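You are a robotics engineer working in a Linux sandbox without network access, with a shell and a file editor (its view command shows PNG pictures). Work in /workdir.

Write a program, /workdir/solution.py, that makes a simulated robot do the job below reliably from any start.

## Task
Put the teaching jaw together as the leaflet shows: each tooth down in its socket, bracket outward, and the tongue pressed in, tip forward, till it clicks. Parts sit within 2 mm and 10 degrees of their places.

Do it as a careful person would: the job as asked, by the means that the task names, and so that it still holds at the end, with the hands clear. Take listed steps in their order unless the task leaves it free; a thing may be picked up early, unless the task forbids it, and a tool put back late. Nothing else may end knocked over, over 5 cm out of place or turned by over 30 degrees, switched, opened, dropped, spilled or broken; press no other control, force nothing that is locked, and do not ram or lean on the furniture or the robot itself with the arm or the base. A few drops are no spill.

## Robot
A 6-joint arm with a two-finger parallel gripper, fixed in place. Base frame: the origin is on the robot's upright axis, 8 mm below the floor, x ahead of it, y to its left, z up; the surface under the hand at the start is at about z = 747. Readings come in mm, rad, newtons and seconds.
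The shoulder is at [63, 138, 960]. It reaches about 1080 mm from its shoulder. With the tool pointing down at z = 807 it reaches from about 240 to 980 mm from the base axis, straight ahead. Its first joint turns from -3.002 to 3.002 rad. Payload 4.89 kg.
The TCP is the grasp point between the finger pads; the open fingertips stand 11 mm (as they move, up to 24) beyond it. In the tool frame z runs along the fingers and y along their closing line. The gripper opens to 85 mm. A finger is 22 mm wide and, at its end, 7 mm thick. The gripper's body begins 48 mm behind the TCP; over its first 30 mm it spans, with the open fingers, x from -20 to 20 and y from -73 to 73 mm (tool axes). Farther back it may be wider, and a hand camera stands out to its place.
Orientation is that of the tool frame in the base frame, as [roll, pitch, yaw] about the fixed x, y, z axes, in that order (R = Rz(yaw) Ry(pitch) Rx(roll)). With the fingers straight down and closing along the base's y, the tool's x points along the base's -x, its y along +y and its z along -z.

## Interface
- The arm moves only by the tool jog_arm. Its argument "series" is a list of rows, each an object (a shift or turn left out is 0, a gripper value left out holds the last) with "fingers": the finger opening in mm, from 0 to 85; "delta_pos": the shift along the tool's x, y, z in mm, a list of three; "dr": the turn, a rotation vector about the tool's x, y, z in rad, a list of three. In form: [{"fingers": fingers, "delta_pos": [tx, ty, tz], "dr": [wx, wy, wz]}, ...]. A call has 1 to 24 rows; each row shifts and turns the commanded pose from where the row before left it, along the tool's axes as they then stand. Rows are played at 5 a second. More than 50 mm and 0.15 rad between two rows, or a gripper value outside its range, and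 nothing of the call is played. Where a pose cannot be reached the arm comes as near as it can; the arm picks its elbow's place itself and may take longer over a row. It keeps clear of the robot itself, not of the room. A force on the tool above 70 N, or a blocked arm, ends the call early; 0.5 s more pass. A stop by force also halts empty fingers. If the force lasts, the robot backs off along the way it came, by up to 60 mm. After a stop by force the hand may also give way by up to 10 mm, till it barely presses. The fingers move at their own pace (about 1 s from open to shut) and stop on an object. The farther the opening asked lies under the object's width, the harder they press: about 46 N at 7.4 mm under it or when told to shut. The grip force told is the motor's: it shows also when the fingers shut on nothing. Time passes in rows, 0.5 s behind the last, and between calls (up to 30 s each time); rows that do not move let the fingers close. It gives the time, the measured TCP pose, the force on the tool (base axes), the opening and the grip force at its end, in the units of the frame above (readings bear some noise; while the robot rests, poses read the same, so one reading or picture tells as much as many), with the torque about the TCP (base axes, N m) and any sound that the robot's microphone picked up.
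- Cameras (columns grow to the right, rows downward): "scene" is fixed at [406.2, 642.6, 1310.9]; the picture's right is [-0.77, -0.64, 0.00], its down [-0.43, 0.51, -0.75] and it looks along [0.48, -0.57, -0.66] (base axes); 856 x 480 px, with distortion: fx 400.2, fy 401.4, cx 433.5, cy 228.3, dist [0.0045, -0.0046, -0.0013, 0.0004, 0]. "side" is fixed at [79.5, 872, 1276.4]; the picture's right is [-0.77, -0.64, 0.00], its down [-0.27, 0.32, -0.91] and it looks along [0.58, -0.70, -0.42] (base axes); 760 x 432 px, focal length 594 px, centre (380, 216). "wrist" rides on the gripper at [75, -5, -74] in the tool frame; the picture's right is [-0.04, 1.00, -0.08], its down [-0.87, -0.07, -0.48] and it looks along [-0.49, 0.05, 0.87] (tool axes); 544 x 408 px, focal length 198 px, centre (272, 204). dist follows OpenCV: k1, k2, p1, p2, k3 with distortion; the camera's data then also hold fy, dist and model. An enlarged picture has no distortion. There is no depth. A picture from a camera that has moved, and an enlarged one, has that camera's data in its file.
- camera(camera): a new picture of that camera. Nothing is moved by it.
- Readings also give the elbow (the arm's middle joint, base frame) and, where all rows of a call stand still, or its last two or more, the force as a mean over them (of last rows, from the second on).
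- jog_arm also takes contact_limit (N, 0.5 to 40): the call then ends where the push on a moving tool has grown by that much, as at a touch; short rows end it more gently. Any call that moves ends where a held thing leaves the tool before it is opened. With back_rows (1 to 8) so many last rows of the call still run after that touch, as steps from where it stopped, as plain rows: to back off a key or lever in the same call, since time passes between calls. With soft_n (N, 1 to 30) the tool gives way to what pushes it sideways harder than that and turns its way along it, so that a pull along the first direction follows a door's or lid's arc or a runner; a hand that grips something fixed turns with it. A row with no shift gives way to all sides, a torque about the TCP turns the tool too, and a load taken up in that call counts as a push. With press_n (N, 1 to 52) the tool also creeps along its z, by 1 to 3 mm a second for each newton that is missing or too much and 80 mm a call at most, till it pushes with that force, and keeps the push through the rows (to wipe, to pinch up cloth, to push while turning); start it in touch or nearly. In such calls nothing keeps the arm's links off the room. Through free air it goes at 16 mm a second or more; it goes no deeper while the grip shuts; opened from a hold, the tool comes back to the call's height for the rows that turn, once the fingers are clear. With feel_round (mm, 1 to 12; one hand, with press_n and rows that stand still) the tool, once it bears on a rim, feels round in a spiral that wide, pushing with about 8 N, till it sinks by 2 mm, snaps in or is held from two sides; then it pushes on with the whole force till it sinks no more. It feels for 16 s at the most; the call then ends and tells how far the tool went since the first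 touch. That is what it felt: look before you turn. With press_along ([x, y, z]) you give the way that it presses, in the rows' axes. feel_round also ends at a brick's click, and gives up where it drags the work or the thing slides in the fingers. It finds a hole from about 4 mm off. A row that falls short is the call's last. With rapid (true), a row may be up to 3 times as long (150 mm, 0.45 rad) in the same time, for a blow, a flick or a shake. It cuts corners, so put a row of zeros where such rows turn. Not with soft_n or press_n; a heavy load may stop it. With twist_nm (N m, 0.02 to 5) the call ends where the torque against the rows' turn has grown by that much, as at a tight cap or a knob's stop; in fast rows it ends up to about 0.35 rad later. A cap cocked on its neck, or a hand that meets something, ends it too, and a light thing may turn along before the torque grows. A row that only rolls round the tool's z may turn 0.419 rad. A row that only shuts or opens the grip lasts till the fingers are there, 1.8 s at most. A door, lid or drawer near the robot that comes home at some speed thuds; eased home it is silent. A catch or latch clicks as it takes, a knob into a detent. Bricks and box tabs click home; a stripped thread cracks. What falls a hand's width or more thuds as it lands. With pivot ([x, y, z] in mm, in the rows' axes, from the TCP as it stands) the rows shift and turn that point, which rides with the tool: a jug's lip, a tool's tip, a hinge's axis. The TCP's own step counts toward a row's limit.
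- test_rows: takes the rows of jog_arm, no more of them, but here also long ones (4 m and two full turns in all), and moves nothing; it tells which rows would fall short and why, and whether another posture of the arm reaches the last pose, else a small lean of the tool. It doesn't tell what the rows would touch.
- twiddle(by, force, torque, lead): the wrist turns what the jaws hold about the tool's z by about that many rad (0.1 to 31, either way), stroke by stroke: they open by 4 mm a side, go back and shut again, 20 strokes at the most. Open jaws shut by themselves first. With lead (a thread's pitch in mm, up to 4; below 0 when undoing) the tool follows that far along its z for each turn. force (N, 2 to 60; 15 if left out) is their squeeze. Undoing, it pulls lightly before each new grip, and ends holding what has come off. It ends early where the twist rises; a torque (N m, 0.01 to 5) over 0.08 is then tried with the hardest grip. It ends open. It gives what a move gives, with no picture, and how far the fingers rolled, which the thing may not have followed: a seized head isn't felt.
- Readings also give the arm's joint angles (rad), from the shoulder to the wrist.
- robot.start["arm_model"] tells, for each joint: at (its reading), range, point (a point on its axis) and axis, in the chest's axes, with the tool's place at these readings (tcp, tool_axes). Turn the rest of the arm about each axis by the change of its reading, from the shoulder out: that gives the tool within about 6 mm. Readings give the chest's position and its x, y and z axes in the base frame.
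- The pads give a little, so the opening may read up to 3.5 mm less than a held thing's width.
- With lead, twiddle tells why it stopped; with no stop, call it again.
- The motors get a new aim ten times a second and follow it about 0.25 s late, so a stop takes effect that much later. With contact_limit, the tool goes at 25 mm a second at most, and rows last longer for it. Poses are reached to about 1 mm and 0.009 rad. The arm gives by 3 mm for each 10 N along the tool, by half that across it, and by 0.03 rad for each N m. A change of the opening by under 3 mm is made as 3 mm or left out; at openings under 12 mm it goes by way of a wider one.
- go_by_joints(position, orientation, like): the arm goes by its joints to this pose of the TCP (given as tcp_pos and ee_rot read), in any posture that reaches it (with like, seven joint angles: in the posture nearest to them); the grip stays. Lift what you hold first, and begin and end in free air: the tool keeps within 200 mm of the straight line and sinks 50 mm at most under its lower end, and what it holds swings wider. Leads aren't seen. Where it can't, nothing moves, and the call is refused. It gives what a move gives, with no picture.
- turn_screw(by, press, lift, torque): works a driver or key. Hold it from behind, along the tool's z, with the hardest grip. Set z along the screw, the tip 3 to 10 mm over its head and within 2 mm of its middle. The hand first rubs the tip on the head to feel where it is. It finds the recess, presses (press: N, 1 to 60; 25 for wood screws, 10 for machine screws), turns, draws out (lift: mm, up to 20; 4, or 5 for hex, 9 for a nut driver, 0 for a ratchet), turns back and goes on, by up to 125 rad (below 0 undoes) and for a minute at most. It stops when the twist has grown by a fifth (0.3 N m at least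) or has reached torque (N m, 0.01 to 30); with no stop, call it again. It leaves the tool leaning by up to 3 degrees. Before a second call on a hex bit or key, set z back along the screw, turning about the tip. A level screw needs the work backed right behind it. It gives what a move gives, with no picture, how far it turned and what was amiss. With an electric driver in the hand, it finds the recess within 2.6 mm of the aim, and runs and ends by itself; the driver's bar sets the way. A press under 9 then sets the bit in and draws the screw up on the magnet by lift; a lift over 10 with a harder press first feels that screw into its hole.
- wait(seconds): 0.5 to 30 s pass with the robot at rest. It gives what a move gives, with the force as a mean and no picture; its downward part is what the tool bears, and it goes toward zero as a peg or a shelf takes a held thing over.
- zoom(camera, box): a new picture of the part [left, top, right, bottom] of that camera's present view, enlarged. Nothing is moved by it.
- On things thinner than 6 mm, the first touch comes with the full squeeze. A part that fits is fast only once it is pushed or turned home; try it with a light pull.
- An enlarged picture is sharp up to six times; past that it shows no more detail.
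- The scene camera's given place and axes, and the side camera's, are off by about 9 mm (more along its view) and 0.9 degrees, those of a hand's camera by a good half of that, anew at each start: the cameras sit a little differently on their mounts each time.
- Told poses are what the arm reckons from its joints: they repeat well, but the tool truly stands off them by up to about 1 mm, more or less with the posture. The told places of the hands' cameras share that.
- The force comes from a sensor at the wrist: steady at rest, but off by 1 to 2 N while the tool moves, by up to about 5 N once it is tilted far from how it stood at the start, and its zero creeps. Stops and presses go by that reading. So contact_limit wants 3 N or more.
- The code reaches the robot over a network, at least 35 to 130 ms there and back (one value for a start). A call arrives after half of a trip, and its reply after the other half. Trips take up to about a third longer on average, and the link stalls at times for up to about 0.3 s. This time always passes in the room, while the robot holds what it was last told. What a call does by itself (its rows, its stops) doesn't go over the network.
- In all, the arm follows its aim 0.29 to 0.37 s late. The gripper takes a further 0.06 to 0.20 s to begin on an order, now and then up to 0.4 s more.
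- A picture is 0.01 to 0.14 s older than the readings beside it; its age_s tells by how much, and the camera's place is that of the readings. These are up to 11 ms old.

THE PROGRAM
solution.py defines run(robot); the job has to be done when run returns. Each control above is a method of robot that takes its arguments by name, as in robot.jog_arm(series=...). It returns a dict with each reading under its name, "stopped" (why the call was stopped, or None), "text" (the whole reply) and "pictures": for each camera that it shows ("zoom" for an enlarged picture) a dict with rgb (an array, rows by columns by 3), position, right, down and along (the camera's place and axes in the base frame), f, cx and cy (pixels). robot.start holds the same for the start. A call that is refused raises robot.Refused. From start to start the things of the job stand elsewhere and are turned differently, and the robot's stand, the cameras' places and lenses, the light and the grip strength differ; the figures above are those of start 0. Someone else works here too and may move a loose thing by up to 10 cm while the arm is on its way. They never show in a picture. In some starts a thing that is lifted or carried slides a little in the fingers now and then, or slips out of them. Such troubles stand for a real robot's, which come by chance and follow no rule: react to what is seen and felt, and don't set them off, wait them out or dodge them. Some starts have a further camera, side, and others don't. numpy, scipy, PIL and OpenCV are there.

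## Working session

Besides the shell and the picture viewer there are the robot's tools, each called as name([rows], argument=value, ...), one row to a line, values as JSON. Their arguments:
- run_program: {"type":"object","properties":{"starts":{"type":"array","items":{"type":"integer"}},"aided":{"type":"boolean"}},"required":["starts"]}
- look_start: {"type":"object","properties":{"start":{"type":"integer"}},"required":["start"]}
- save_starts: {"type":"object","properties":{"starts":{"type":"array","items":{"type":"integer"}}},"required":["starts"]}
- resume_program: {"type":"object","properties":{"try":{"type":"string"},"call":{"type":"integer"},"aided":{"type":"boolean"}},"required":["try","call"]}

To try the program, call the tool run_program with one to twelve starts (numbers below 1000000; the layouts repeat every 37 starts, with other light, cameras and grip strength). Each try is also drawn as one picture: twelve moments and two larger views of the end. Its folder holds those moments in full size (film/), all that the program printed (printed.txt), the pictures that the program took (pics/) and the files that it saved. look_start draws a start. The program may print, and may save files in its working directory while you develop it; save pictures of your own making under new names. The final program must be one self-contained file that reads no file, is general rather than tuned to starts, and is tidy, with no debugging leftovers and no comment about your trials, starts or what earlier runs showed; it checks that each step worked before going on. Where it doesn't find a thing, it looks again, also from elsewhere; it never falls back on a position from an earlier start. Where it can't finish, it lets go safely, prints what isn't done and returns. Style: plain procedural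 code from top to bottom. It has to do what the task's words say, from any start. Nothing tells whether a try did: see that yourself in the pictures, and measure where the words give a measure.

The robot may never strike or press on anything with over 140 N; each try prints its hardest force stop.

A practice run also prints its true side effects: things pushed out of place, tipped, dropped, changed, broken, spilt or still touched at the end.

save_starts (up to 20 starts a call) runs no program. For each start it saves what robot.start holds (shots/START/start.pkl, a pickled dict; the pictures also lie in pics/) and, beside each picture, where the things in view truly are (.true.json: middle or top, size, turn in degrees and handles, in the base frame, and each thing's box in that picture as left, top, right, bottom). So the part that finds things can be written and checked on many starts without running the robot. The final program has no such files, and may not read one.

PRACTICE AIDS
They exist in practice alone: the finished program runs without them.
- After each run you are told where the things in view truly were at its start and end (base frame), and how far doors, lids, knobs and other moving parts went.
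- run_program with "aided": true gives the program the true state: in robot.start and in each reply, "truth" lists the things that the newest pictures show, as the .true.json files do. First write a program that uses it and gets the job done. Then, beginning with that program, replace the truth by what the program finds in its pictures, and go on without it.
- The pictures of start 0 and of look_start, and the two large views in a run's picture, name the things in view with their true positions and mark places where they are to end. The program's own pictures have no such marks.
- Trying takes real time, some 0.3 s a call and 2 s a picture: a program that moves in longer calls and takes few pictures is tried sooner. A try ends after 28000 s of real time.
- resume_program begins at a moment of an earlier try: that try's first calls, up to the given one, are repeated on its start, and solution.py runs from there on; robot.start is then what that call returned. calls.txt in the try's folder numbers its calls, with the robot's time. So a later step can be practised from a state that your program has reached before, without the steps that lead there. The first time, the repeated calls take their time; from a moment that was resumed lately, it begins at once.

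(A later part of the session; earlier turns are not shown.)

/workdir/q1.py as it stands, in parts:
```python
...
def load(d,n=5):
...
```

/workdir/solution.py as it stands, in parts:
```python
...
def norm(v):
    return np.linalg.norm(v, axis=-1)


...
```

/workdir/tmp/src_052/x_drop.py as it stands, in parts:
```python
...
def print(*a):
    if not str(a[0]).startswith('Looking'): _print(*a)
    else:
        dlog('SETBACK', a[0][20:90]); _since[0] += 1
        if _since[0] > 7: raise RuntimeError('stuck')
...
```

run_program(starts=[31001,31002,31003,31004,31005,31006,31007,31008,31009,31010,31011,31012])

```text
start 31001: the program ran to its end; ended at 957 s after 513 calls; force stops 0; side effects: none; picture: runs/053_start31001/film.png
truly, at the start (base frame, mm): teaching jaw middle [652.0, 270.0, 766.0], turned -95.0 degrees; incisor middle [583.0, 419.0, 748.0], turned 91.0 degrees; incisor middle [828.0, 510.0, 775.0], turned 63.0 degrees; incisor middle [617.0, -50.0, 775.0], turned -70.0 degrees; incisor middle [711.0, 32.0, 775.0], turned 99.0 degrees; canine tooth middle [777.0, 531.0, 779.0], turned -99.0 degrees; canine tooth middle [671.0, -37.0, 779.0], turned -47.0 degrees; premolar middle [725.0, 552.0, 774.0], turned 70.0 degrees; premolar middle [539.0, 110.0, 750.0], turned -55.0 degrees; premolar middle [755.0, 478.0, 775.0], turned 75.0 degrees; premolar middle [839.0, 33.0, 750.0], turned 44.0 degrees; large molar middle [674.0, 574.0, 775.0], turned -96.0 degrees; large molar middle [725.0, -24.0, 774.0], turned 107.0 degrees; small molar middle [657.0, 19.0, 774.0], turned 114.0 degrees; small molar middle [703.0, 499.0, 774.0], turned -136.0 degrees; model tongue middle [783.0, -13.0, 782.0], turned -164.0 degrees
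truly, at the end (base frame, mm): teaching jaw middle [652.0, 270.0, 766.0], turned -95.0 degrees; incisor middle [588.0, 267.0, 791.0], turned -79.0 degrees; incisor middle [593.0, 250.0, 791.0], turned -63.0 degrees; incisor middle [598.0, 301.0, 791.0], turned -127.0 degrees; incisor middle [589.0, 285.0, 791.0], turned -107.0 degrees; canine tooth middle [605.0, 234.0, 794.0], turned -49.0 degrees; canine tooth middle [612.0, 315.0, 794.0], turned -143.0 degrees; premolar middle [641.0, 208.0, 790.0], turned -25.0 degrees; premolar middle [631.0, 326.0, 790.0], turned -157.0 degrees; premolar middle [652.0, 333.0, 790.0], turned -164.0 degrees; premolar middle [622.0, 219.0, 790.0], turned -33.0 degrees; large molar middle [680.0, 339.0, 789.0], turned -173.0 degrees; large molar middle [667.0, 197.0, 789.0], turned -17.0 degrees; small molar middle [699.0, 191.0, 788.0], turned -8.0 degrees; small molar middle [713.0, 340.0, 788.0], turned -180.0 degrees; model tongue middle [680.0, 268.0, 782.0], turned -95.0 degrees
The jaw is put together.

start 31002: the program ran to its end; ended at 919 s after 494 calls; force stops 0; side effects: none; picture: runs/053_start31002/film.png
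truly, at the start (base frame, mm): teaching jaw middle [680.0, 280.0, 756.0], turned 84.0 degrees; incisor middle [902.0, 464.0, 737.0], turned -25.0 degrees; incisor middle [691.0, 661.0, 738.0], turned -102.0 degrees; incisor middle [540.0, 117.0, 738.0], turned 10.0 degrees; incisor middle [757.0, 83.0, 765.0], turned 90.0 degrees; canine tooth middle [735.0, 549.0, 769.0], turned 87.0 degrees; canine tooth middle [699.0, 24.0, 769.0], turned -63.0 degrees; premolar middle [680.0, 563.0, 764.0], turned -99.0 degrees; premolar middle [647.0, -66.0, 739.0], turned -80.0 degrees; premolar middle [721.0, 492.0, 766.0], turned 89.0 degrees; premolar middle [872.0, 192.0, 739.0], turned 99.0 degrees; large molar middle [624.0, 576.0, 766.0], turned -83.0 degrees; large molar middle [756.0, 24.0, 764.0], turned 99.0 degrees; small molar middle [699.0, 84.0, 764.0], turned -180.0 degrees; small molar middle [666.0, 505.0, 765.0], turned 99.0 degrees; model tongue middle [817.0, 20.0, 772.0], turned 180.0 degrees
truly, at the end (base frame, mm): teaching jaw middle [680.0, 280.0, 756.0], turned 84.0 degrees; incisor middle [740.0, 300.0, 781.0], turned 118.0 degrees; incisor middle [744.0, 264.0, 781.0], turned 75.0 degrees; incisor middle [745.0, 282.0, 781.0], turned 96.0 degrees; incisor middle [735.0, 248.0, 781.0], turned 50.0 degrees; canine tooth middle [720.0, 234.0, 784.0], turned 37.0 degrees; canine tooth middle [729.0, 317.0, 784.0], turned 132.0 degrees; premolar middle [679.0, 215.0, 780.0], turned 14.0 degrees; premolar middle [712.0, 332.0, 780.0], turned 143.0 degrees; premolar middle [692.0, 344.0, 780.0], turned 154.0 degrees; premolar middle [700.0, 222.0, 780.0], turned 22.0 degrees; large molar middle [650.0, 209.0, 779.0], turned 6.0 degrees; large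 molar middle [664.0, 354.0, 779.0], turned 163.0 degrees; small molar middle [632.0, 362.0, 779.0], turned 171.0 degrees; small molar middle [617.0, 209.0, 779.0], turned -6.0 degrees; model tongue middle [651.0, 283.0, 772.0], turned 84.0 degrees
The jaw is put together.

start 31003: the program ran to its end; ended at 924 s after 497 calls; force stops 0; side effects: none; picture: runs/053_start31003/film.png
truly, at the start (base frame, mm): teaching jaw middle [677.0, 267.0, 775.0], turned -89.0 degrees; incisor middle [512.0, 186.0, 755.0], turned -37.0 degrees; incisor middle [761.0, 619.0, 755.0], turned 91.0 degrees; incisor middle [528.0, 75.0, 755.0], turned 92.0 degrees; incisor middle [715.0, 81.0, 786.0], turned -91.0 degrees; canine tooth middle [693.0, 543.0, 788.0], turned 91.0 degrees; canine tooth middle [664.0, 11.0, 789.0], turned -97.0 degrees; premolar middle [633.0, 542.0, 784.0], turned 91.0 degrees; premolar middle [835.0, -21.0, 758.0], turned 24.0 degrees; premolar middle [695.0, 481.0, 784.0], turned 64.0 degrees; premolar middle [826.0, 330.0, 758.0], turned -8.0 degrees; large molar middle [501.0, 374.0, 775.0], turned 97.0 degrees; large molar middle [723.0, 19.0, 783.0], turned 103.0 degrees; small molar middle [655.0, 72.0, 784.0], turned -172.0 degrees; small molar middle [635.0, 479.0, 783.0], turned -95.0 degrees; model tongue middle [786.0, 24.0, 792.0], turned 8.0 degrees
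truly, at the end (base frame, mm): teaching jaw middle [677.0, 267.0, 775.0], turned -89.0 degrees; incisor middle [609.0, 257.0, 802.0], turned -79.0 degrees; incisor middle [616.0, 239.0, 802.0], turned -56.0 degrees; incisor middle [608.0, 275.0, 802.0], turned -100.0 degrees; incisor middle [615.0, 294.0, 802.0], turned -123.0 degrees; canine tooth middle [631.0, 222.0, 805.0], turned -42.0 degrees; canine tooth middle [629.0, 310.0, 805.0], turned -138.0 degrees; premolar middle [670.0, 335.0, 801.0], turned -158.0 degrees; premolar middle [651.0, 209.0, 801.0], turned -29.0 degrees; premolar middle [648.0, 325.0, 801.0], turned -154.0 degrees; premolar middle [672.0, 200.0, 801.0], turned -20.0 degrees; large molar middle [702.0, 191.0, 800.0], turned -9.0 degrees; large molar middle [699.0, 344.0, 800.0], turned -166.0 degrees; small molar middle [734.0, 349.0, 799.0], turned -174.0 degrees; small molar middle [737.0, 188.0, 799.0], turned -1.0 degrees; model tongue middle [707.0, 268.0, 792.0], turned -90.0 degrees
The jaw is put together.

start 31004: the program ran to its end; ended at 1099 s after 566 calls; force stops 0; side effects: none; picture: runs/053_start31004/film.png
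truly, at the start (base frame, mm): teaching jaw middle [718.0, 259.0, 761.0], turned -82.0 degrees; incisor middle [659.0, 421.0, 743.0], turned -115.0 degrees; incisor middle [841.0, 618.0, 743.0], turned 129.0 degrees; incisor middle [666.0, 149.0, 743.0], turned -10.0 degrees; incisor middle [769.0, 27.0, 772.0], turned -82.0 degrees; canine tooth middle [757.0, 522.0, 774.0], turned -94.0 degrees; canine tooth middle [712.0, -29.0, 774.0], turned -98.0 degrees; premolar middle [707.0, 546.0, 770.0], turned -109.0 degrees; premolar middle [764.0, 127.0, 745.0], turned 148.0 degrees; premolar middle [732.0, 469.0, 770.0], turned 65.0 degrees; premolar middle [849.0, 294.0, 745.0], turned 156.0 degrees; large molar middle [523.0, 426.0, 761.0], turned -67.0 degrees; large molar middle [768.0, -30.0, 771.0], turned -112.0 degrees; small molar middle [713.0, 28.0, 769.0], turned -99.0 degrees; small molar middle [682.0, 493.0, 769.0], turned -93.0 degrees; model tongue middle [826.0, -35.0, 777.0], turned -1.0 degrees
truly, at the end (base frame, mm): teaching jaw middle [718.0, 259.0, 761.0], turned -82.0 degrees; incisor middle [654.0, 259.0, 786.0], turned -94.0 degrees; incisor middle [659.0, 276.0, 786.0], turned -112.0 degrees; incisor middle [656.0, 241.0, 786.0], turned -71.0 degrees; incisor middle [666.0, 226.0, 786.0], turned -50.0 degrees; canine tooth middle [680.0, 213.0, 789.0], turned -33.0 degrees; canine tooth middle [669.0, 293.0, 789.0], turned -132.0 degrees; premolar middle [704.0, 321.0, 785.0], turned -155.0 degrees; premolar middle [700.0, 203.0, 785.0], turned -21.0 degrees; premolar middle [685.0, 308.0, 785.0], turned -138.0 degrees; premolar middle [722.0, 196.0, 785.0], turned -14.0 degrees; large molar middle [750.0, 192.0, 784.0], turned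 -5.0 degrees; large molar middle [730.0, 332.0, 784.0], turned -160.0 degrees; small molar middle [762.0, 341.0, 784.0], turned -169.0 degrees; small molar middle [782.0, 193.0, 784.0], turned 3.0 degrees; model tongue middle [746.0, 263.0, 777.0], turned -83.0 degrees
Looking again: stopped in row 13: the held thing left the tool; the commanded pose is now the measured one.
The jaw is put together.

start 31005: the program ran to its end; ended at 1291 s after 606 calls; force stops 0; side effects: none; picture: runs/053_start31005/film.png
truly, at the start (base frame, mm): teaching jaw middle [656.0, 346.0, 762.0], turned 178.0 degrees; incisor middle [882.0, 660.0, 742.0], turned -51.0 degrees; incisor middle [793.0, 715.0, 742.0], turned -170.0 degrees; incisor middle [871.0, 102.0, 742.0], turned -43.0 degrees; incisor middle [752.0, 171.0, 772.0], turned 94.0 degrees; canine tooth middle [748.0, 635.0, 776.0], turned 88.0 degrees; canine tooth middle [696.0, 105.0, 776.0], turned -59.0 degrees; premolar middle [689.0, 649.0, 771.0], turned -99.0 degrees; premolar middle [633.0, 163.0, 771.0], turned 100.0 degrees; premolar middle [733.0, 575.0, 771.0], turned 77.0 degrees; premolar middle [812.0, 269.0, 744.0], turned -67.0 degrees; large molar middle [686.0, 488.0, 762.0], turned -77.0 degrees; large molar middle [756.0, 109.0, 770.0], turned -84.0 degrees; small molar middle [692.0, 167.0, 770.0], turned -175.0 degrees; small molar middle [675.0, 588.0, 769.0], turned 77.0 degrees; model tongue middle [820.0, 109.0, 779.0], turned 4.0 degrees
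truly, at the end (base frame, mm): teaching jaw middle [656.0, 346.0, 762.0], turned 178.0 degrees; incisor middle [686.0, 407.0, 789.0], turned 144.0 degrees; incisor middle [649.0, 415.0, 789.0], turned -169.0 degrees; incisor middle [631.0, 408.0, 789.0], turned -151.0 degrees; incisor middle [668.0, 414.0, 789.0], turned 169.0 degrees; canine tooth middle [614.0, 395.0, 792.0], turned -135.0 degrees; canine tooth middle [702.0, 392.0, 792.0], turned 129.0 degrees; premolar middle [724.0, 350.0, 788.0], turned 106.0 degrees; premolar middle [715.0, 372.0, 788.0], turned 118.0 degrees; premolar middle [600.0, 376.0, 788.0], turned -122.0 degrees; premolar middle [589.0, 354.0, 788.0], turned -110.0 degrees; large molar middle [580.0, 325.0, 787.0], turned -103.0 degrees; large molar middle [731.0, 320.0, 787.0], turned 100.0 degrees; small molar middle [574.0, 291.0, 786.0], turned -95.0 degrees; small molar middle [735.0, 285.0, 786.0], turned 91.0 degrees; model tongue middle [655.0, 316.0, 779.0], turned 179.0 degrees
The jaw is put together.

start 31006: the program ran to its end; ended at 982 s after 500 calls; force stops 0; side effects: none; picture: runs/053_start31006/film.png
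truly, at the start (base frame, mm): teaching jaw middle [699.0, 219.0, 773.0], turned -95.0 degrees; incisor middle [590.0, 390.0, 753.0], turned -133.0 degrees; incisor middle [724.0, 573.0, 753.0], turned 113.0 degrees; incisor middle [553.0, 95.0, 753.0], turned -109.0 degrees; incisor middle [750.0, 30.0, 784.0], turned 94.0 degrees; canine tooth middle [779.0, 472.0, 788.0], turned 117.0 degrees; canine tooth middle [705.0, -45.0, 787.0], turned 112.0 degrees; premolar middle [719.0, 474.0, 782.0], turned 88.0 degrees; premolar middle [545.0, 23.0, 756.0], turned 38.0 degrees; premolar middle [777.0, 410.0, 782.0], turned -86.0 degrees; premolar middle [863.0, 132.0, 756.0], turned 125.0 degrees; large molar middle [659.0, 476.0, 782.0], turned 88.0 degrees; large molar middle [764.0, -31.0, 783.0], turned 112.0 degrees; small molar middle [691.0, 16.0, 781.0], turned 103.0 degrees; small molar middle [717.0, 412.0, 781.0], turned -88.0 degrees; model tongue middle [826.0, -21.0, 790.0], turned 13.0 degrees
truly, at the end (base frame, mm): teaching jaw middle [632.0, 205.0, 773.0], turned -96.0 degrees; incisor middle [565.0, 222.0, 800.0], turned -108.0 degrees; incisor middle [568.0, 184.0, 800.0], turned -65.0 degrees; incisor middle [563.0, 203.0, 800.0], turned -84.0 degrees; incisor middle [574.0, 239.0, 800.0], turned -128.0 degrees; canine tooth middle [590.0, 254.0, 803.0], turned -144.0 degrees; canine tooth middle [580.0, 166.0, 803.0], turned -46.0 degrees; premolar middle [633.0, 273.0, 799.0], turned -165.0 degrees; premolar middle [599.0, 151.0, 799.0], turned -36.0 degrees; premolar middle [619.0, 138.0, 799.0], turned -25.0 degrees; premolar middle [610.0, 266.0, 799.0], turned -157.0 degrees; large molar middle [664.0, 278.0, 798.0], turned -176.0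 degrees; large molar middle [648.0, 127.0, 798.0], turned -17.0 degrees; small molar middle [682.0, 119.0, 798.0], turned -10.0 degrees; small molar middle [698.0, 279.0, 798.0], turned -180.0 degrees; model tongue middle [662.0, 202.0, 791.0], turned -97.0 degrees
The jaw is put together.

start 31007: the program ran to its end; ended at 914 s after 483 calls; force stops 0; side effects: none; picture: runs/053_start31007/film.png
truly, at the start (base frame, mm): teaching jaw middle [806.0, 318.0, 757.0], turned -88.0 degrees; incisor middle [611.0, 230.0, 738.0], turned -119.0 degrees; incisor middle [762.0, 684.0, 738.0], turned -41.0 degrees; incisor middle [678.0, -15.0, 738.0], turned 32.0 degrees; incisor middle [810.0, 121.0, 768.0], turned 79.0 degrees; canine tooth middle [809.0, 583.0, 772.0], turned 118.0 degrees; canine tooth middle [746.0, 63.0, 771.0], turned 80.0 degrees; premolar middle [750.0, 576.0, 768.0], turned -96.0 degrees; premolar middle [626.0, 131.0, 740.0], turned 103.0 degrees; premolar middle [817.0, 522.0, 767.0], turned 97.0 degrees; premolar middle [903.0, 182.0, 740.0], turned -25.0 degrees; large molar middle [624.0, 434.0, 757.0], turned -143.0 degrees; large molar middle [806.0, 59.0, 766.0], turned 90.0 degrees; small molar middle [750.0, 125.0, 765.0], turned 176.0 degrees; small molar middle [757.0, 514.0, 766.0], turned -76.0 degrees; model tongue middle [869.0, 51.0, 775.0], turned 176.0 degrees
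truly, at the end (base frame, mm): teaching jaw middle [806.0, 318.0, 757.0], turned -88.0 degrees; incisor middle [738.0, 306.0, 784.0], turned -76.0 degrees; incisor middle [738.0, 325.0, 784.0], turned -100.0 degrees; incisor middle [746.0, 288.0, 784.0], turned -56.0 degrees; incisor middle [745.0, 343.0, 784.0], turned -122.0 degrees; canine tooth middle [758.0, 360.0, 787.0], turned -137.0 degrees; canine tooth middle [761.0, 272.0, 787.0], turned -40.0 degrees; premolar middle [803.0, 250.0, 783.0], turned -18.0 degrees; premolar middle [781.0, 259.0, 783.0], turned -28.0 degrees; premolar middle [799.0, 385.0, 783.0], turned -157.0 degrees; premolar middle [777.0, 374.0, 783.0], turned -149.0 degrees; large molar middle [833.0, 242.0, 782.0], turned -11.0 degrees; large molar middle [828.0, 395.0, 782.0], turned -167.0 degrees; small molar middle [862.0, 400.0, 782.0], turned -173.0 degrees; small molar middle [867.0, 239.0, 782.0], turned -2.0 degrees; model tongue middle [836.0, 319.0, 775.0], turned -88.0 degrees
The jaw is put together.

start 31008: the program ran to its end; ended at 950 s after 496 calls; force stops 0; side effects: none; picture: runs/053_start31008/film.png
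truly, at the start (base frame, mm): teaching jaw middle [678.0, 384.0, 771.0], turned -102.0 degrees; incisor middle [677.0, 568.0, 781.0], turned 76.0 degrees; incisor middle [824.0, 690.0, 752.0], turned -83.0 degrees; incisor middle [544.0, 213.0, 752.0], turned -84.0 degrees; incisor middle [727.0, 124.0, 781.0], turned 85.0 degrees; canine tooth middle [801.0, 608.0, 785.0], turned -87.0 degrees; canine tooth middle [664.0, 69.0, 785.0], turned 56.0 degrees; premolar middle [744.0, 617.0, 780.0], turned 76.0 degrees; premolar middle [859.0, 83.0, 754.0], turned 94.0 degrees; premolar middle [792.0, 549.0, 782.0], turned 97.0 degrees; premolar middle [818.0, 296.0, 754.0], turned -69.0 degrees; large molar middle [524.0, 510.0, 771.0], turned 143.0 degrees; large molar middle [721.0, 64.0, 780.0], turned -84.0 degrees; small molar middle [669.0, 129.0, 779.0], turned 104.0 degrees; small molar middle [734.0, 558.0, 780.0], turned 171.0 degrees; model tongue middle [782.0, 55.0, 788.0], turned -5.0 degrees
truly, at the end (base frame, mm): teaching jaw middle [678.0, 384.0, 771.0], turned -102.0 degrees; incisor middle [615.0, 371.0, 797.0], turned -69.0 degrees; incisor middle [615.0, 407.0, 797.0], turned -115.0 degrees; incisor middle [612.0, 389.0, 797.0], turned -88.0 degrees; incisor middle [626.0, 423.0, 797.0], turned -135.0 degrees; canine tooth middle [625.0, 352.0, 800.0], turned -52.0 degrees; canine tooth middle [643.0, 435.0, 800.0], turned -150.0 degrees; premolar middle [687.0, 449.0, 796.0], turned -171.0 degrees; premolar middle [640.0, 335.0, 796.0], turned -42.0 degrees; premolar middle [664.0, 444.0, 796.0], turned -165.0 degrees; premolar middle [659.0, 321.0, 796.0], turned -33.0 degrees; large molar middle [685.0, 308.0, 795.0], turned -24.0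 degrees; large molar middle [717.0, 451.0, 795.0], turned 180.0 degrees; small molar middle [716.0, 296.0, 794.0], turned -15.0 degrees; small molar middle [750.0, 448.0, 794.0], turned 170.0 degrees; model tongue middle [706.0, 378.0, 788.0], turned -103.0 degrees
The jaw is put together.

start 31009: the program ran to its end; ended at 870 s after 468 calls; force stops 0; side effects: none; picture: runs/053_start31009/film.png
truly, at the start (base frame, mm): teaching jaw middle [746.0, 345.0, 761.0], turned -109.0 degrees; incisor middle [618.0, 444.0, 741.0], turned -175.0 degrees; incisor middle [854.0, 655.0, 741.0], turned -155.0 degrees; incisor middle [615.0, 228.0, 741.0], turned -93.0 degrees; incisor middle [807.0, 81.0, 772.0], turned 49.0 degrees; canine tooth middle [811.0, 569.0, 776.0], turned 53.0 degrees; canine tooth middle [661.0, 22.0, 743.0], turned -47.0 degrees; premolar middle [752.0, 579.0, 773.0], turned 101.0 degrees; premolar middle [655.0, 194.0, 743.0], turned -156.0 degrees; premolar middle [801.0, 508.0, 770.0], turned -104.0 degrees; premolar middle [901.0, 174.0, 743.0], turned 95.0 degrees; large molar middle [692.0, 589.0, 769.0], turned -98.0 degrees; large molar middle [772.0, 29.0, 769.0], turned -123.0 degrees; small molar middle [756.0, 114.0, 769.0], turned 54.0 degrees; small molar middle [741.0, 518.0, 769.0], turned 81.0 degrees; model tongue middle [822.0, -9.0, 778.0], turned -34.0 degrees
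truly, at the end (base frame, mm): teaching jaw middle [746.0, 345.0, 761.0], turned -109.0 degrees; incisor middle [684.0, 377.0, 788.0], turned -118.0 degrees; incisor middle [679.0, 339.0, 788.0], turned -77.0 degrees; incisor middle [678.0, 359.0, 788.0], turned -101.0 degrees; incisor middle [697.0, 391.0, 788.0], turned -143.0 degrees; canine tooth middle [716.0, 402.0, 791.0], turned -158.0 degrees; canine tooth middle [687.0, 319.0, 791.0], turned -61.0 degrees; premolar middle [763.0, 411.0, 787.0], turned 179.0 degrees; premolar middle [718.0, 283.0, 787.0], turned -39.0 degrees; premolar middle [739.0, 408.0, 787.0], turned -168.0 degrees; premolar middle [701.0, 299.0, 787.0], turned -50.0 degrees; large molar middle [793.0, 409.0, 786.0], turned 172.0 degrees; large molar middle [743.0, 265.0, 786.0], turned -31.0 degrees; small molar middle [775.0, 250.0, 785.0], turned -22.0 degrees; small molar middle [827.0, 402.0, 785.0], turned 164.0 degrees; model tongue middle [774.0, 335.0, 778.0], turned -109.0 degrees
The jaw is put together.

start 31010: the program ran to its end; ended at 1053 s after 540 calls; force stops 0; side effects: none; picture: runs/053_start31010/film.png
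truly, at the start (base frame, mm): teaching jaw middle [714.0, 386.0, 755.0], turned -85.0 degrees; incisor middle [570.0, 485.0, 736.0], turned -35.0 degrees; incisor middle [728.0, 711.0, 736.0], turned 87.0 degrees; incisor middle [618.0, 222.0, 736.0], turned 141.0 degrees; incisor middle [748.0, 165.0, 766.0], turned -61.0 degrees; canine tooth middle [739.0, 630.0, 768.0], turned 108.0 degrees; canine tooth middle [713.0, 92.0, 769.0], turned -99.0 degrees; premolar middle [682.0, 625.0, 764.0], turned 87.0 degrees; premolar middle [580.0, 242.0, 738.0], turned 121.0 degrees; premolar middle [743.0, 572.0, 765.0], turned -75.0 degrees; premolar middle [832.0, 382.0, 738.0], turned -23.0 degrees; large molar middle [626.0, 620.0, 763.0], turned 91.0 degrees; large molar middle [767.0, 110.0, 763.0], turned -66.0 degrees; small molar middle [695.0, 147.0, 762.0], turned 109.0 degrees; small molar middle [687.0, 567.0, 764.0], turned -108.0 degrees; model tongue middle [825.0, 125.0, 771.0], turned 20.0 degrees
truly, at the end (base frame, mm): teaching jaw middle [714.0, 386.0, 755.0], turned -85.0 degrees; incisor middle [659.0, 355.0, 780.0], turned -53.0 degrees; incisor middle [649.0, 389.0, 780.0], turned -97.0 degrees; incisor middle [651.0, 371.0, 780.0], turned -73.0 degrees; incisor middle [654.0, 406.0, 780.0], turned -117.0 degrees; canine tooth middle [673.0, 341.0, 783.0], turned -42.0 degrees; canine tooth middle [666.0, 423.0, 783.0], turned -134.0 degrees; premolar middle [714.0, 322.0, 779.0], turned -13.0 degrees; premolar middle [693.0, 329.0, 779.0], turned -24.0 degrees; premolar middle [703.0, 449.0, 779.0], turned -152.0 degrees; premolar middle [683.0, 438.0, 779.0], turned -144.0 degrees; large molar middle [730.0, 459.0, 778.0], turned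 -163.0 degrees; large molar middle [742.0, 316.0, 778.0], turned -7.0 degrees; small molar middle [775.0, 315.0, 778.0], turned 3.0 degrees; small molar middle [762.0, 466.0, 778.0], turned -172.0 degrees; model tongue middle [742.0, 388.0, 771.0], turned -85.0 degrees
The jaw is put together.

start 31011: the program ran to its end; ended at 946 s after 484 calls; force stops 0; side effects: none; picture: runs/053_start31011/film.png
truly, at the start (base frame, mm): teaching jaw middle [694.0, 304.0, 764.0], turned -75.0 degrees; incisor middle [550.0, 400.0, 745.0], turned -82.0 degrees; incisor middle [675.0, 669.0, 745.0], turned -174.0 degrees; incisor middle [557.0, 114.0, 745.0], turned -172.0 degrees; incisor middle [776.0, 95.0, 774.0], turned 104.0 degrees; canine tooth middle [710.0, 554.0, 778.0], turned -58.0 degrees; canine tooth middle [726.0, 30.0, 777.0], turned 96.0 degrees; premolar middle [653.0, 550.0, 773.0], turned -84.0 degrees; premolar middle [722.0, 183.0, 747.0], turned 166.0 degrees; premolar middle [714.0, 495.0, 774.0], turned -75.0 degrees; premolar middle [843.0, 275.0, 747.0], turned 91.0 degrees; large molar middle [596.0, 546.0, 772.0], turned -84.0 degrees; large molar middle [783.0, 36.0, 772.0], turned 96.0 degrees; small molar middle [719.0, 89.0, 772.0], turned 85.0 degrees; small molar middle [657.0, 491.0, 771.0], turned 94.0 degrees; model tongue middle [843.0, 38.0, 780.0], turned 6.0 degrees
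truly, at the end (base frame, mm): teaching jaw middle [694.0, 304.0, 764.0], turned -75.0 degrees; incisor middle [644.0, 264.0, 790.0], turned -43.0 degrees; incisor middle [628.0, 296.0, 790.0], turned -87.0 degrees; incisor middle [633.0, 279.0, 790.0], turned -63.0 degrees; incisor middle [631.0, 315.0, 790.0], turned -107.0 degrees; canine tooth middle [661.0, 252.0, 792.0], turned -27.0 degrees; canine tooth middle [640.0, 333.0, 792.0], turned -123.0 degrees; premolar middle [672.0, 365.0, 788.0], turned -145.0 degrees; premolar middle [682.0, 244.0, 788.0], turned -18.0 degrees; premolar middle [655.0, 350.0, 788.0], turned -136.0 degrees; premolar middle [705.0, 240.0, 788.0], turned -6.0 degrees; large molar middle [734.0, 240.0, 788.0], turned 3.0 degrees; large molar middle [697.0, 380.0, 788.0], turned -154.0 degrees; small molar middle [729.0, 392.0, 787.0], turned -163.0 degrees; small molar middle [767.0, 244.0, 787.0], turned 13.0 degrees; model tongue middle [721.0, 311.0, 780.0], turned -76.0 degrees
The jaw is put together.

start 31012: the program ran to its end; ended at 1009 s after 526 calls; force stops 0; side effects: none; picture: runs/053_start31012/film.png
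truly, at the start (base frame, mm): teaching jaw middle [582.0, 335.0, 773.0], turned -173.0 degrees; incisor middle [415.0, 506.0, 754.0], turned -112.0 degrees; incisor middle [640.0, 693.0, 754.0], turned 32.0 degrees; incisor middle [463.0, 187.0, 754.0], turned -42.0 degrees; incisor middle [660.0, 141.0, 783.0], turned 106.0 degrees; canine tooth middle [605.0, 575.0, 786.0], turned -77.0 degrees; canine tooth middle [610.0, 75.0, 787.0], turned -111.0 degrees; premolar middle [548.0, 572.0, 782.0], turned -92.0 degrees; premolar middle [488.0, 156.0, 756.0], turned -109.0 degrees; premolar middle [609.0, 516.0, 784.0], turned 78.0 degrees; premolar middle [728.0, 399.0, 756.0], turned 48.0 degrees; large molar middle [491.0, 569.0, 781.0], turned 93.0 degrees; large molar middle [667.0, 83.0, 782.0], turned 108.0 degrees; small molar middle [603.0, 134.0, 780.0], turned -77.0 degrees; small molar middle [551.0, 513.0, 781.0], turned -96.0 degrees; model tongue middle [727.0, 86.0, 789.0], turned -173.0 degrees
truly, at the end (base frame, mm): teaching jaw middle [582.0, 335.0, 773.0], turned -173.0 degrees; incisor middle [565.0, 398.0, 799.0], turned -161.0 degrees; incisor middle [584.0, 400.0, 799.0], turned 174.0 degrees; incisor middle [549.0, 389.0, 799.0], turned -141.0 degrees; incisor middle [601.0, 396.0, 799.0], turned 155.0 degrees; canine tooth middle [535.0, 374.0, 801.0], turned -125.0 degrees; canine tooth middle [618.0, 385.0, 801.0], turned 136.0 degrees; premolar middle [646.0, 348.0, 797.0], turned 119.0 degrees; premolar middle [634.0, 367.0, 797.0], turned 127.0 degrees; premolar middle [517.0, 332.0, 797.0], turned -102.0 degrees; premolar middle [524.0, 354.0, 797.0], turned -115.0 degrees; large molar middle [513.0, 303.0, 797.0], turned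 -97.0 degrees; large molar middle [658.0, 321.0, 797.0], turned 108.0 degrees; small molar middle [513.0, 270.0, 796.0], turned -86.0 degrees; small molar middle [666.0, 289.0, 796.0], turned 100.0 degrees; model tongue middle [586.0, 306.0, 789.0], turned -173.0 degrees
Looking again: stopped in row 7: the held thing left the tool; the commanded pose is now the measured one.
The jaw is put together.
```

```bash
cd /workdir && ls runs/053_start31006 && cat runs/053_start31006/printed.txt && ls runs/053_start31006/film && python3 - <<'E'
import json,glob,os
for r in ['052_start5071']:
    for f in sorted(glob.glob(f'runs/{r}/pics/*.json'))[28:52]:
        d=json.load(open(f)); print(os.path.basename(f), {k:d[k] for k in d if k in('position','time','t')})
E
```

```text
calls.txt
film
film.png
pics
printed.txt
solution.py
The jaw is put together.
00_0s.png
01_38s.png
02_67s.png
03_108s.png
04_159s.png
05_236s.png
06_296s.png
07_415s.png
08_581s.png
09_759s.png
10_843s.png
11_982s.png
068_zoom.json {'position': [696.9, 155.5, 933.6]}
071_zoom.json {'position': [924.7, -20.7, 950.1]}
074_zoom.json {'position': [753.1, 73.5, 921.8]}
076_zoom.json {'position': [896.6, 182.7, 920.8]}
079_zoom.json {'position': [792.7, 40.7, 953.9]}
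081_zoom.json {'position': [637.7, 109.0, 932.7]}
084_zoom.json {'position': [756.5, 213.6, 933.6]}
086_zoom.json {'position': [734.0, 45.8, 956.0]}
089_zoom.json {'position': [577.0, 112.5, 934.7]}
091_zoom.json {'position': [694.4, 218.6, 933.7]}
094_zoom.json {'position': [637.7, 129.3, 948.9]}
096_zoom.json {'position': [445.5, 174.0, 919.9]}
099_zoom.json {'position': [553.6, 318.5, 919.8]}
101_zoom.json {'position': [912.7, 209.0, 948.7]}
104_zoom.json {'position': [720.1, 259.6, 920.6]}
106_zoom.json {'position': [833.1, 400.3, 921.6]}
108_zoom.json {'position': [682.0, 435.1, 949.7]}
111_zoom.json {'position': [484.9, 414.0, 920.7]}
113_zoom.json {'position': [540.4, 585.6, 921.0]}
115_zoom.json {'position': [885.5, 496.8, 955.0]}
118_zoom.json {'position': [716.0, 495.6, 933.3]}
120_zoom.json {'position': [779.7, 639.4, 933.1]}
122_zoom.json {'position': [677.3, 516.5, 951.5]}
125_zoom.json {'position': [482.8, 481.6, 921.2]}
```

View /workdir/runs/053_start31006/film.png

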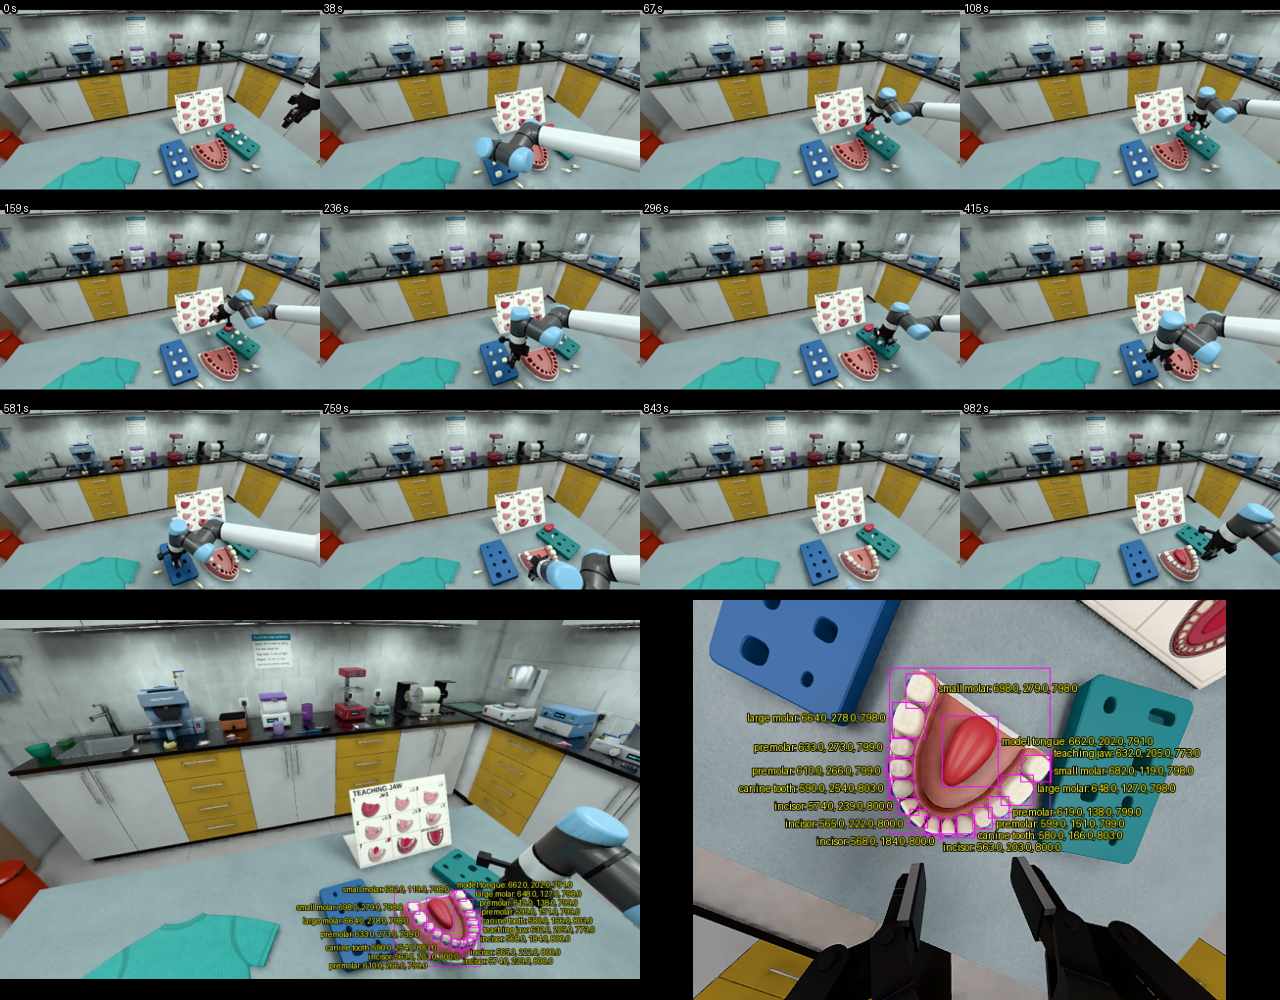

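```bash
cd /workdir && cat > tmp/m053.py <<'E'
import numpy as np
D={
31001:"652 270 766 -95;588 267 791 -79;593 250 791 -63;598 301 791 -127;589 285 791 -107;605 234 794 -49;612 315 794 -143;641 208 790 -25;631 326 790 -157;652 333 790 -164;622 219 790 -33;680 339 789 -173;667 197 789 -17;699 191 788 -8;713 340 788 -180;680 268 782 -95",
31002:"680 280 756 84;740 300 781 118;744 264 781 75;745 282 781 96;735 248 781 50;720 234 784 37;729 317 784 132;679 215 780 14;712 332 780 143;692 344 780 154;700 222 780 22;650 209 779 6;664 354 779 163;632 362 779 171;617 209 779 -6;651 283 772 84",
31003:"677 267 775 -89;609 257 802 -79;616 239 802 -56;608 275 802 -100;615 294 802 -123;631 222 805 -42;629 310 805 -138;670 335 801 -158;651 209 801 -29;648 325 801 -154;672 200 801 -20;702 191 800 -9;699 344 800 -166;734 349 799 -174;737 188 799 -1;707 268 792 -90",
31004:"718 259 761 -82;654 259 786 -94;659 276 786 -112;656 241 786 -71;666 226 786 -50;680 213 789 -33;669 293 789 -132;704 321 785 -155;700 203 785 -21;685 308 785 -138;722 196 785 -14;750 192 784 -5;730 332 784 -160;762 341 784 -169;782 193 784 3;746 263 777 -83",
31005:"656 346 762 178;686 407 789 144;649 415 789 -169;631 408 789 -151;668 414 789 169;614 395 792 -135;702 392 792 129;724 350 788 106;715 372 788 118;600 376 788 -122;589 354 788 -110;580 325 787 -103;731 320 787 100;574 291 786 -95;735 285 786 91;655 316 779 179",
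31006:"632 205 773 -96;565 222 800 -108;568 184 800 -65;563 203 800 -84;574 239 800 -128;590 254 803 -144;580 166 803 -46;633 273 799 -165;599 151 799 -36;619 138 799 -25;610 266 799 -157;664 278 798 -176;648 127 798 -17;682 119 798 -10;698 279 798 -180;662 202 791 -97",
31007:"806 318 757 -88;738 306 784 -76;738 325 784 -100;746 288 784 -56;745 343 784 -122;758 360 787 -137;761 272 787 -40;803 250 783 -18;781 259 783 -28;799 385 783 -157;777 374 783 -149;833 242 782 -11;828 395 782 -167;862 400 782 -173;867 239 782 -2;836 319 775 -88",
31008:"678 384 771 -102;615 371 797 -69;615 407 797 -115;612 389 797 -88;626 423 797 -135;625 352 800 -52;643 435 800 -150;687 449 796 -171;640 335 796 -42;664 444 796 -165;659 321 796 -33;685 308 795 -24;717 451 795 180;716 296 794 -15;750 448 794 170;706 378 788 -103",
31009:"746 345 761 -109;684 377 788 -118;679 339 788 -77;678 359 788 -101;697 391 788 -143;716 402 791 -158;687 319 791 -61;763 411 787 179;718 283 787 -39;739 408 787 -168;701 299 787 -50;793 409 786 172;743 265 786 -31;775 250 785 -22;827 402 785 164;774 335 778 -109",
31010:"714 386 755 -85;659 355 780 -53;649 389 780 -97;651 371 780 -73;654 406 780 -117;673 341 783 -42;666 423 783 -134;714 322 779 -13;693 329 779 -24;703 449 779 -152;683 438 779 -144;730 459 778 -163;742 316 778 -7;775 315 778 3;762 466 778 -172;742 388 771 -85",
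31011:"694 304 764 -75;644 264 790 -43;628 296 790 -87;633 279 790 -63;631 315 790 -107;661 252 792 -27;640 333 792 -123;672 365 788 -145;682 244 788 -18;655 350 788 -136;705 240 788 -6;734 240 788 3;697 380 788 -154;729 392 787 -163;767 244 787 13;721 311 780 -76",
31012:"582 335 773 -173;565 398 799 -161;584 400 799 174;549 389 799 -141;601 396 799 155;535 374 801 -125;618 385 801 136;646 348 797 119;634 367 797 127;517 332 797 -102;524 354 797 -115;513 303 797 -97;658 321 797 108;513 270 796 -86;666 289 796 100;586 306 789 -173"}
wrap=lambda a:(a+180)%360-180
nom=np.array([11.4,31.9,47.4,60,69.5,78.3,87.1]);nom=np.r_[-nom[::-1],nom,0]
kinds=np.array(list("IIIICCPPPPLLSS"))
L={};Y={}
for k,s in D.items():
    a=np.array([[float(x) for x in r.split()] for r in s.split(';')]);j=a[0];p=a[1:]
    t=np.radians(j[3]);R=np.array([[np.cos(t),np.sin(t)],[-np.sin(t),np.cos(t)]])
    q=np.c_[(p[:,:2]-j[:2])@R.T,p[:,2]-j[2]];y=wrap(p[:,3]-j[3])
    o=np.argsort(q[:14,0]);assert ''.join(kinds[o])=="SLPPCIIIICPPLS",k
    o=np.r_[o,14];L[k]=q[o];Y[k]=y[o]
M=np.mean([v/np.linalg.norm(v[:,:2]) for v in L.values()],0)
for k,v in L.items():
    m=M[:,0]+1j*M[:,1];z=v[:,0]+1j*v[:,1]
    A=np.c_[m,np.ones(15)];c=np.linalg.lstsq(A,z,rcond=None)[0]
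    print(k,'xy max %.1f  z max %.1f  yaw max %.1f'%(abs(z-A@c).max(),abs(v[:,2]-abs(c[0])*M[:,2]).max(),abs(Y[k]-nom).max()))
E
python3 tmp/m053.py; cmp solution.py runs/053_start31012/solution.py && cmp solution.py runs/052_start5071/solution.py && echo same; grep -nE "open\(|pickle|truth|np\.load|imread|imwrite|start [0-9]|runs/" solution.py; grep -n "print(" solution.py; sed -n 1,30p solution.py
```

```text
31001 xy max 0.9  z max 0.5  yaw max 4.6
31002 xy max 0.7  z max 0.7  yaw max 2.9
31003 xy max 0.8  z max 0.3  yaw max 5.0
31004 xy max 0.8  z max 0.5  yaw max 4.0
31005 xy max 0.7  z max 0.3  yaw max 2.5
31006 xy max 0.7  z max 0.8  yaw max 3.1
31007 xy max 0.6  z max 0.8  yaw max 2.1
31008 xy max 0.8  z max 0.4  yaw max 3.0
31009 xy max 0.6  z max 0.3  yaw max 3.4
31010 xy max 0.5  z max 0.4  yaw max 4.4
31011 xy max 0.7  z max 0.5  yaw max 3.0
31012 xy max 1.0  z max 0.6  yaw max 3.6
same
1731:            print(f"Looking again: {trouble}.")
1736:        print(f"The hand could not be drawn back: {trouble}.")
1738:    print("Not in place: " + ", ".join(left) if left else "The jaw is put together.")
"""Put the teaching jaw together: the teeth from the back to the front, then the tongue.

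The hand camera is calibrated on the jaw's sockets. Every part is then measured by fitting
its shape to pictures: where it rests, in the fingers, and at last in its seat.
Lengths are in mm, angles in rad, poses are 4 x 4 matrices in the base frame.
"""
from types import SimpleNamespace as Record

import cv2
import numpy as np
from scipy.ndimage import gaussian_filter
from scipy.optimize import least_squares, minimize
from scipy.spatial.transform import Rotation

S = Record()  # what is known of the robot and the table at present


class Setback(Exception):
    """A step did not work out."""


# ---------------------------------------------------------------- geometry

UP = np.array([0.0, 0.0, 1.0])
DOWN = np.diag([-1.0, 1.0, -1.0])  # the tool's axes with the fingers straight down


def norm(v):
    return np.linalg.norm(v, axis=-1)
```

```bash
cd /workdir && grep -nE -A2 "^def .*(rack|nudge|shove|push|drag|room)" solution.py | cut -c1-200 | head -50
```

```text
180:def model_of(crown, root, squareness, bracket=None, flare=0):
181-    """A part at this kit's size: the convex pieces that a camera sees, and its skin."""
182-    count = 32 if bracket else 64
--
334:def headroom(Ts):
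335-    """By how much the arm and its load are in free air at each pose."""
336-    centres, radii = arm_balls(Ts, S.opening if S.held else 55, 4)
--
747:def room_map(parts):
748-    """For levels 2 mm apart: how far each cell is from whatever reaches that level."""
749-    heights = height_map(parts)
--
758:def clearance(room, Ts, opening):
759-    """The gap that is left beside the hand and the arm at each pose; below 0 they collide."""
760-    gaps = np.full(len(Ts), -1.0)
--
787:def rack_coloured(hues):
788-    red, blue = np.moveaxis(hues - S.table_hue, -1, 0)
789-    return np.maximum(blue, 0) - red > 0.32
--
792:def map_racks(pics):
793-    """Finds the racks: blue or green blocks of the right size."""
794-    votes, top = 0, RACK_HEIGHT * S.size
--
1189:def insertions(kind, in_hand, width, room):
1190-    """Where a part may be let go over its seats (seat, height), and the costs for each hold."""
1191-    heights = [0] if kind == "tongue" else S.size * np.array([5, 9, 13, 17, 21])
--
1242:def pushes(aim, room, heights):
1243-    """Ways for the shut fingers to go through the aim, from beside the lump that is there."""
1244-    found, (poses, effort) = [], touches(aim)
--
1282:def best_push(part):
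1283-    """The push that brings a lying part nearest to where it can be grasped; None if none does."""
1284-    room, skin = room_map(other_than(part)), bare_skin(part.kind, part.T)
--
1312:def best_shove(part):
1313-    """A push that moves the rack in front of a part some 3 cm off; None if there is none."""
1314-    spot, heights, room = middle_of(part), height_map(S.parts), room_map(S.parts)
--
1559:def push(way, force):
1560-    """Brings the shut fingers down beside a thing and slides it along, with that force at most."""
1561-    travel(raised(way.T, 75), 0)
--
1567:def make_room(part):
1568-    """Pushes a lying part into the open, or else a rack away from it; tells whether it could."""
1569-    far = norm((middle_of(part) - S.shoulder)[:2]) > RAKING_REACH
```

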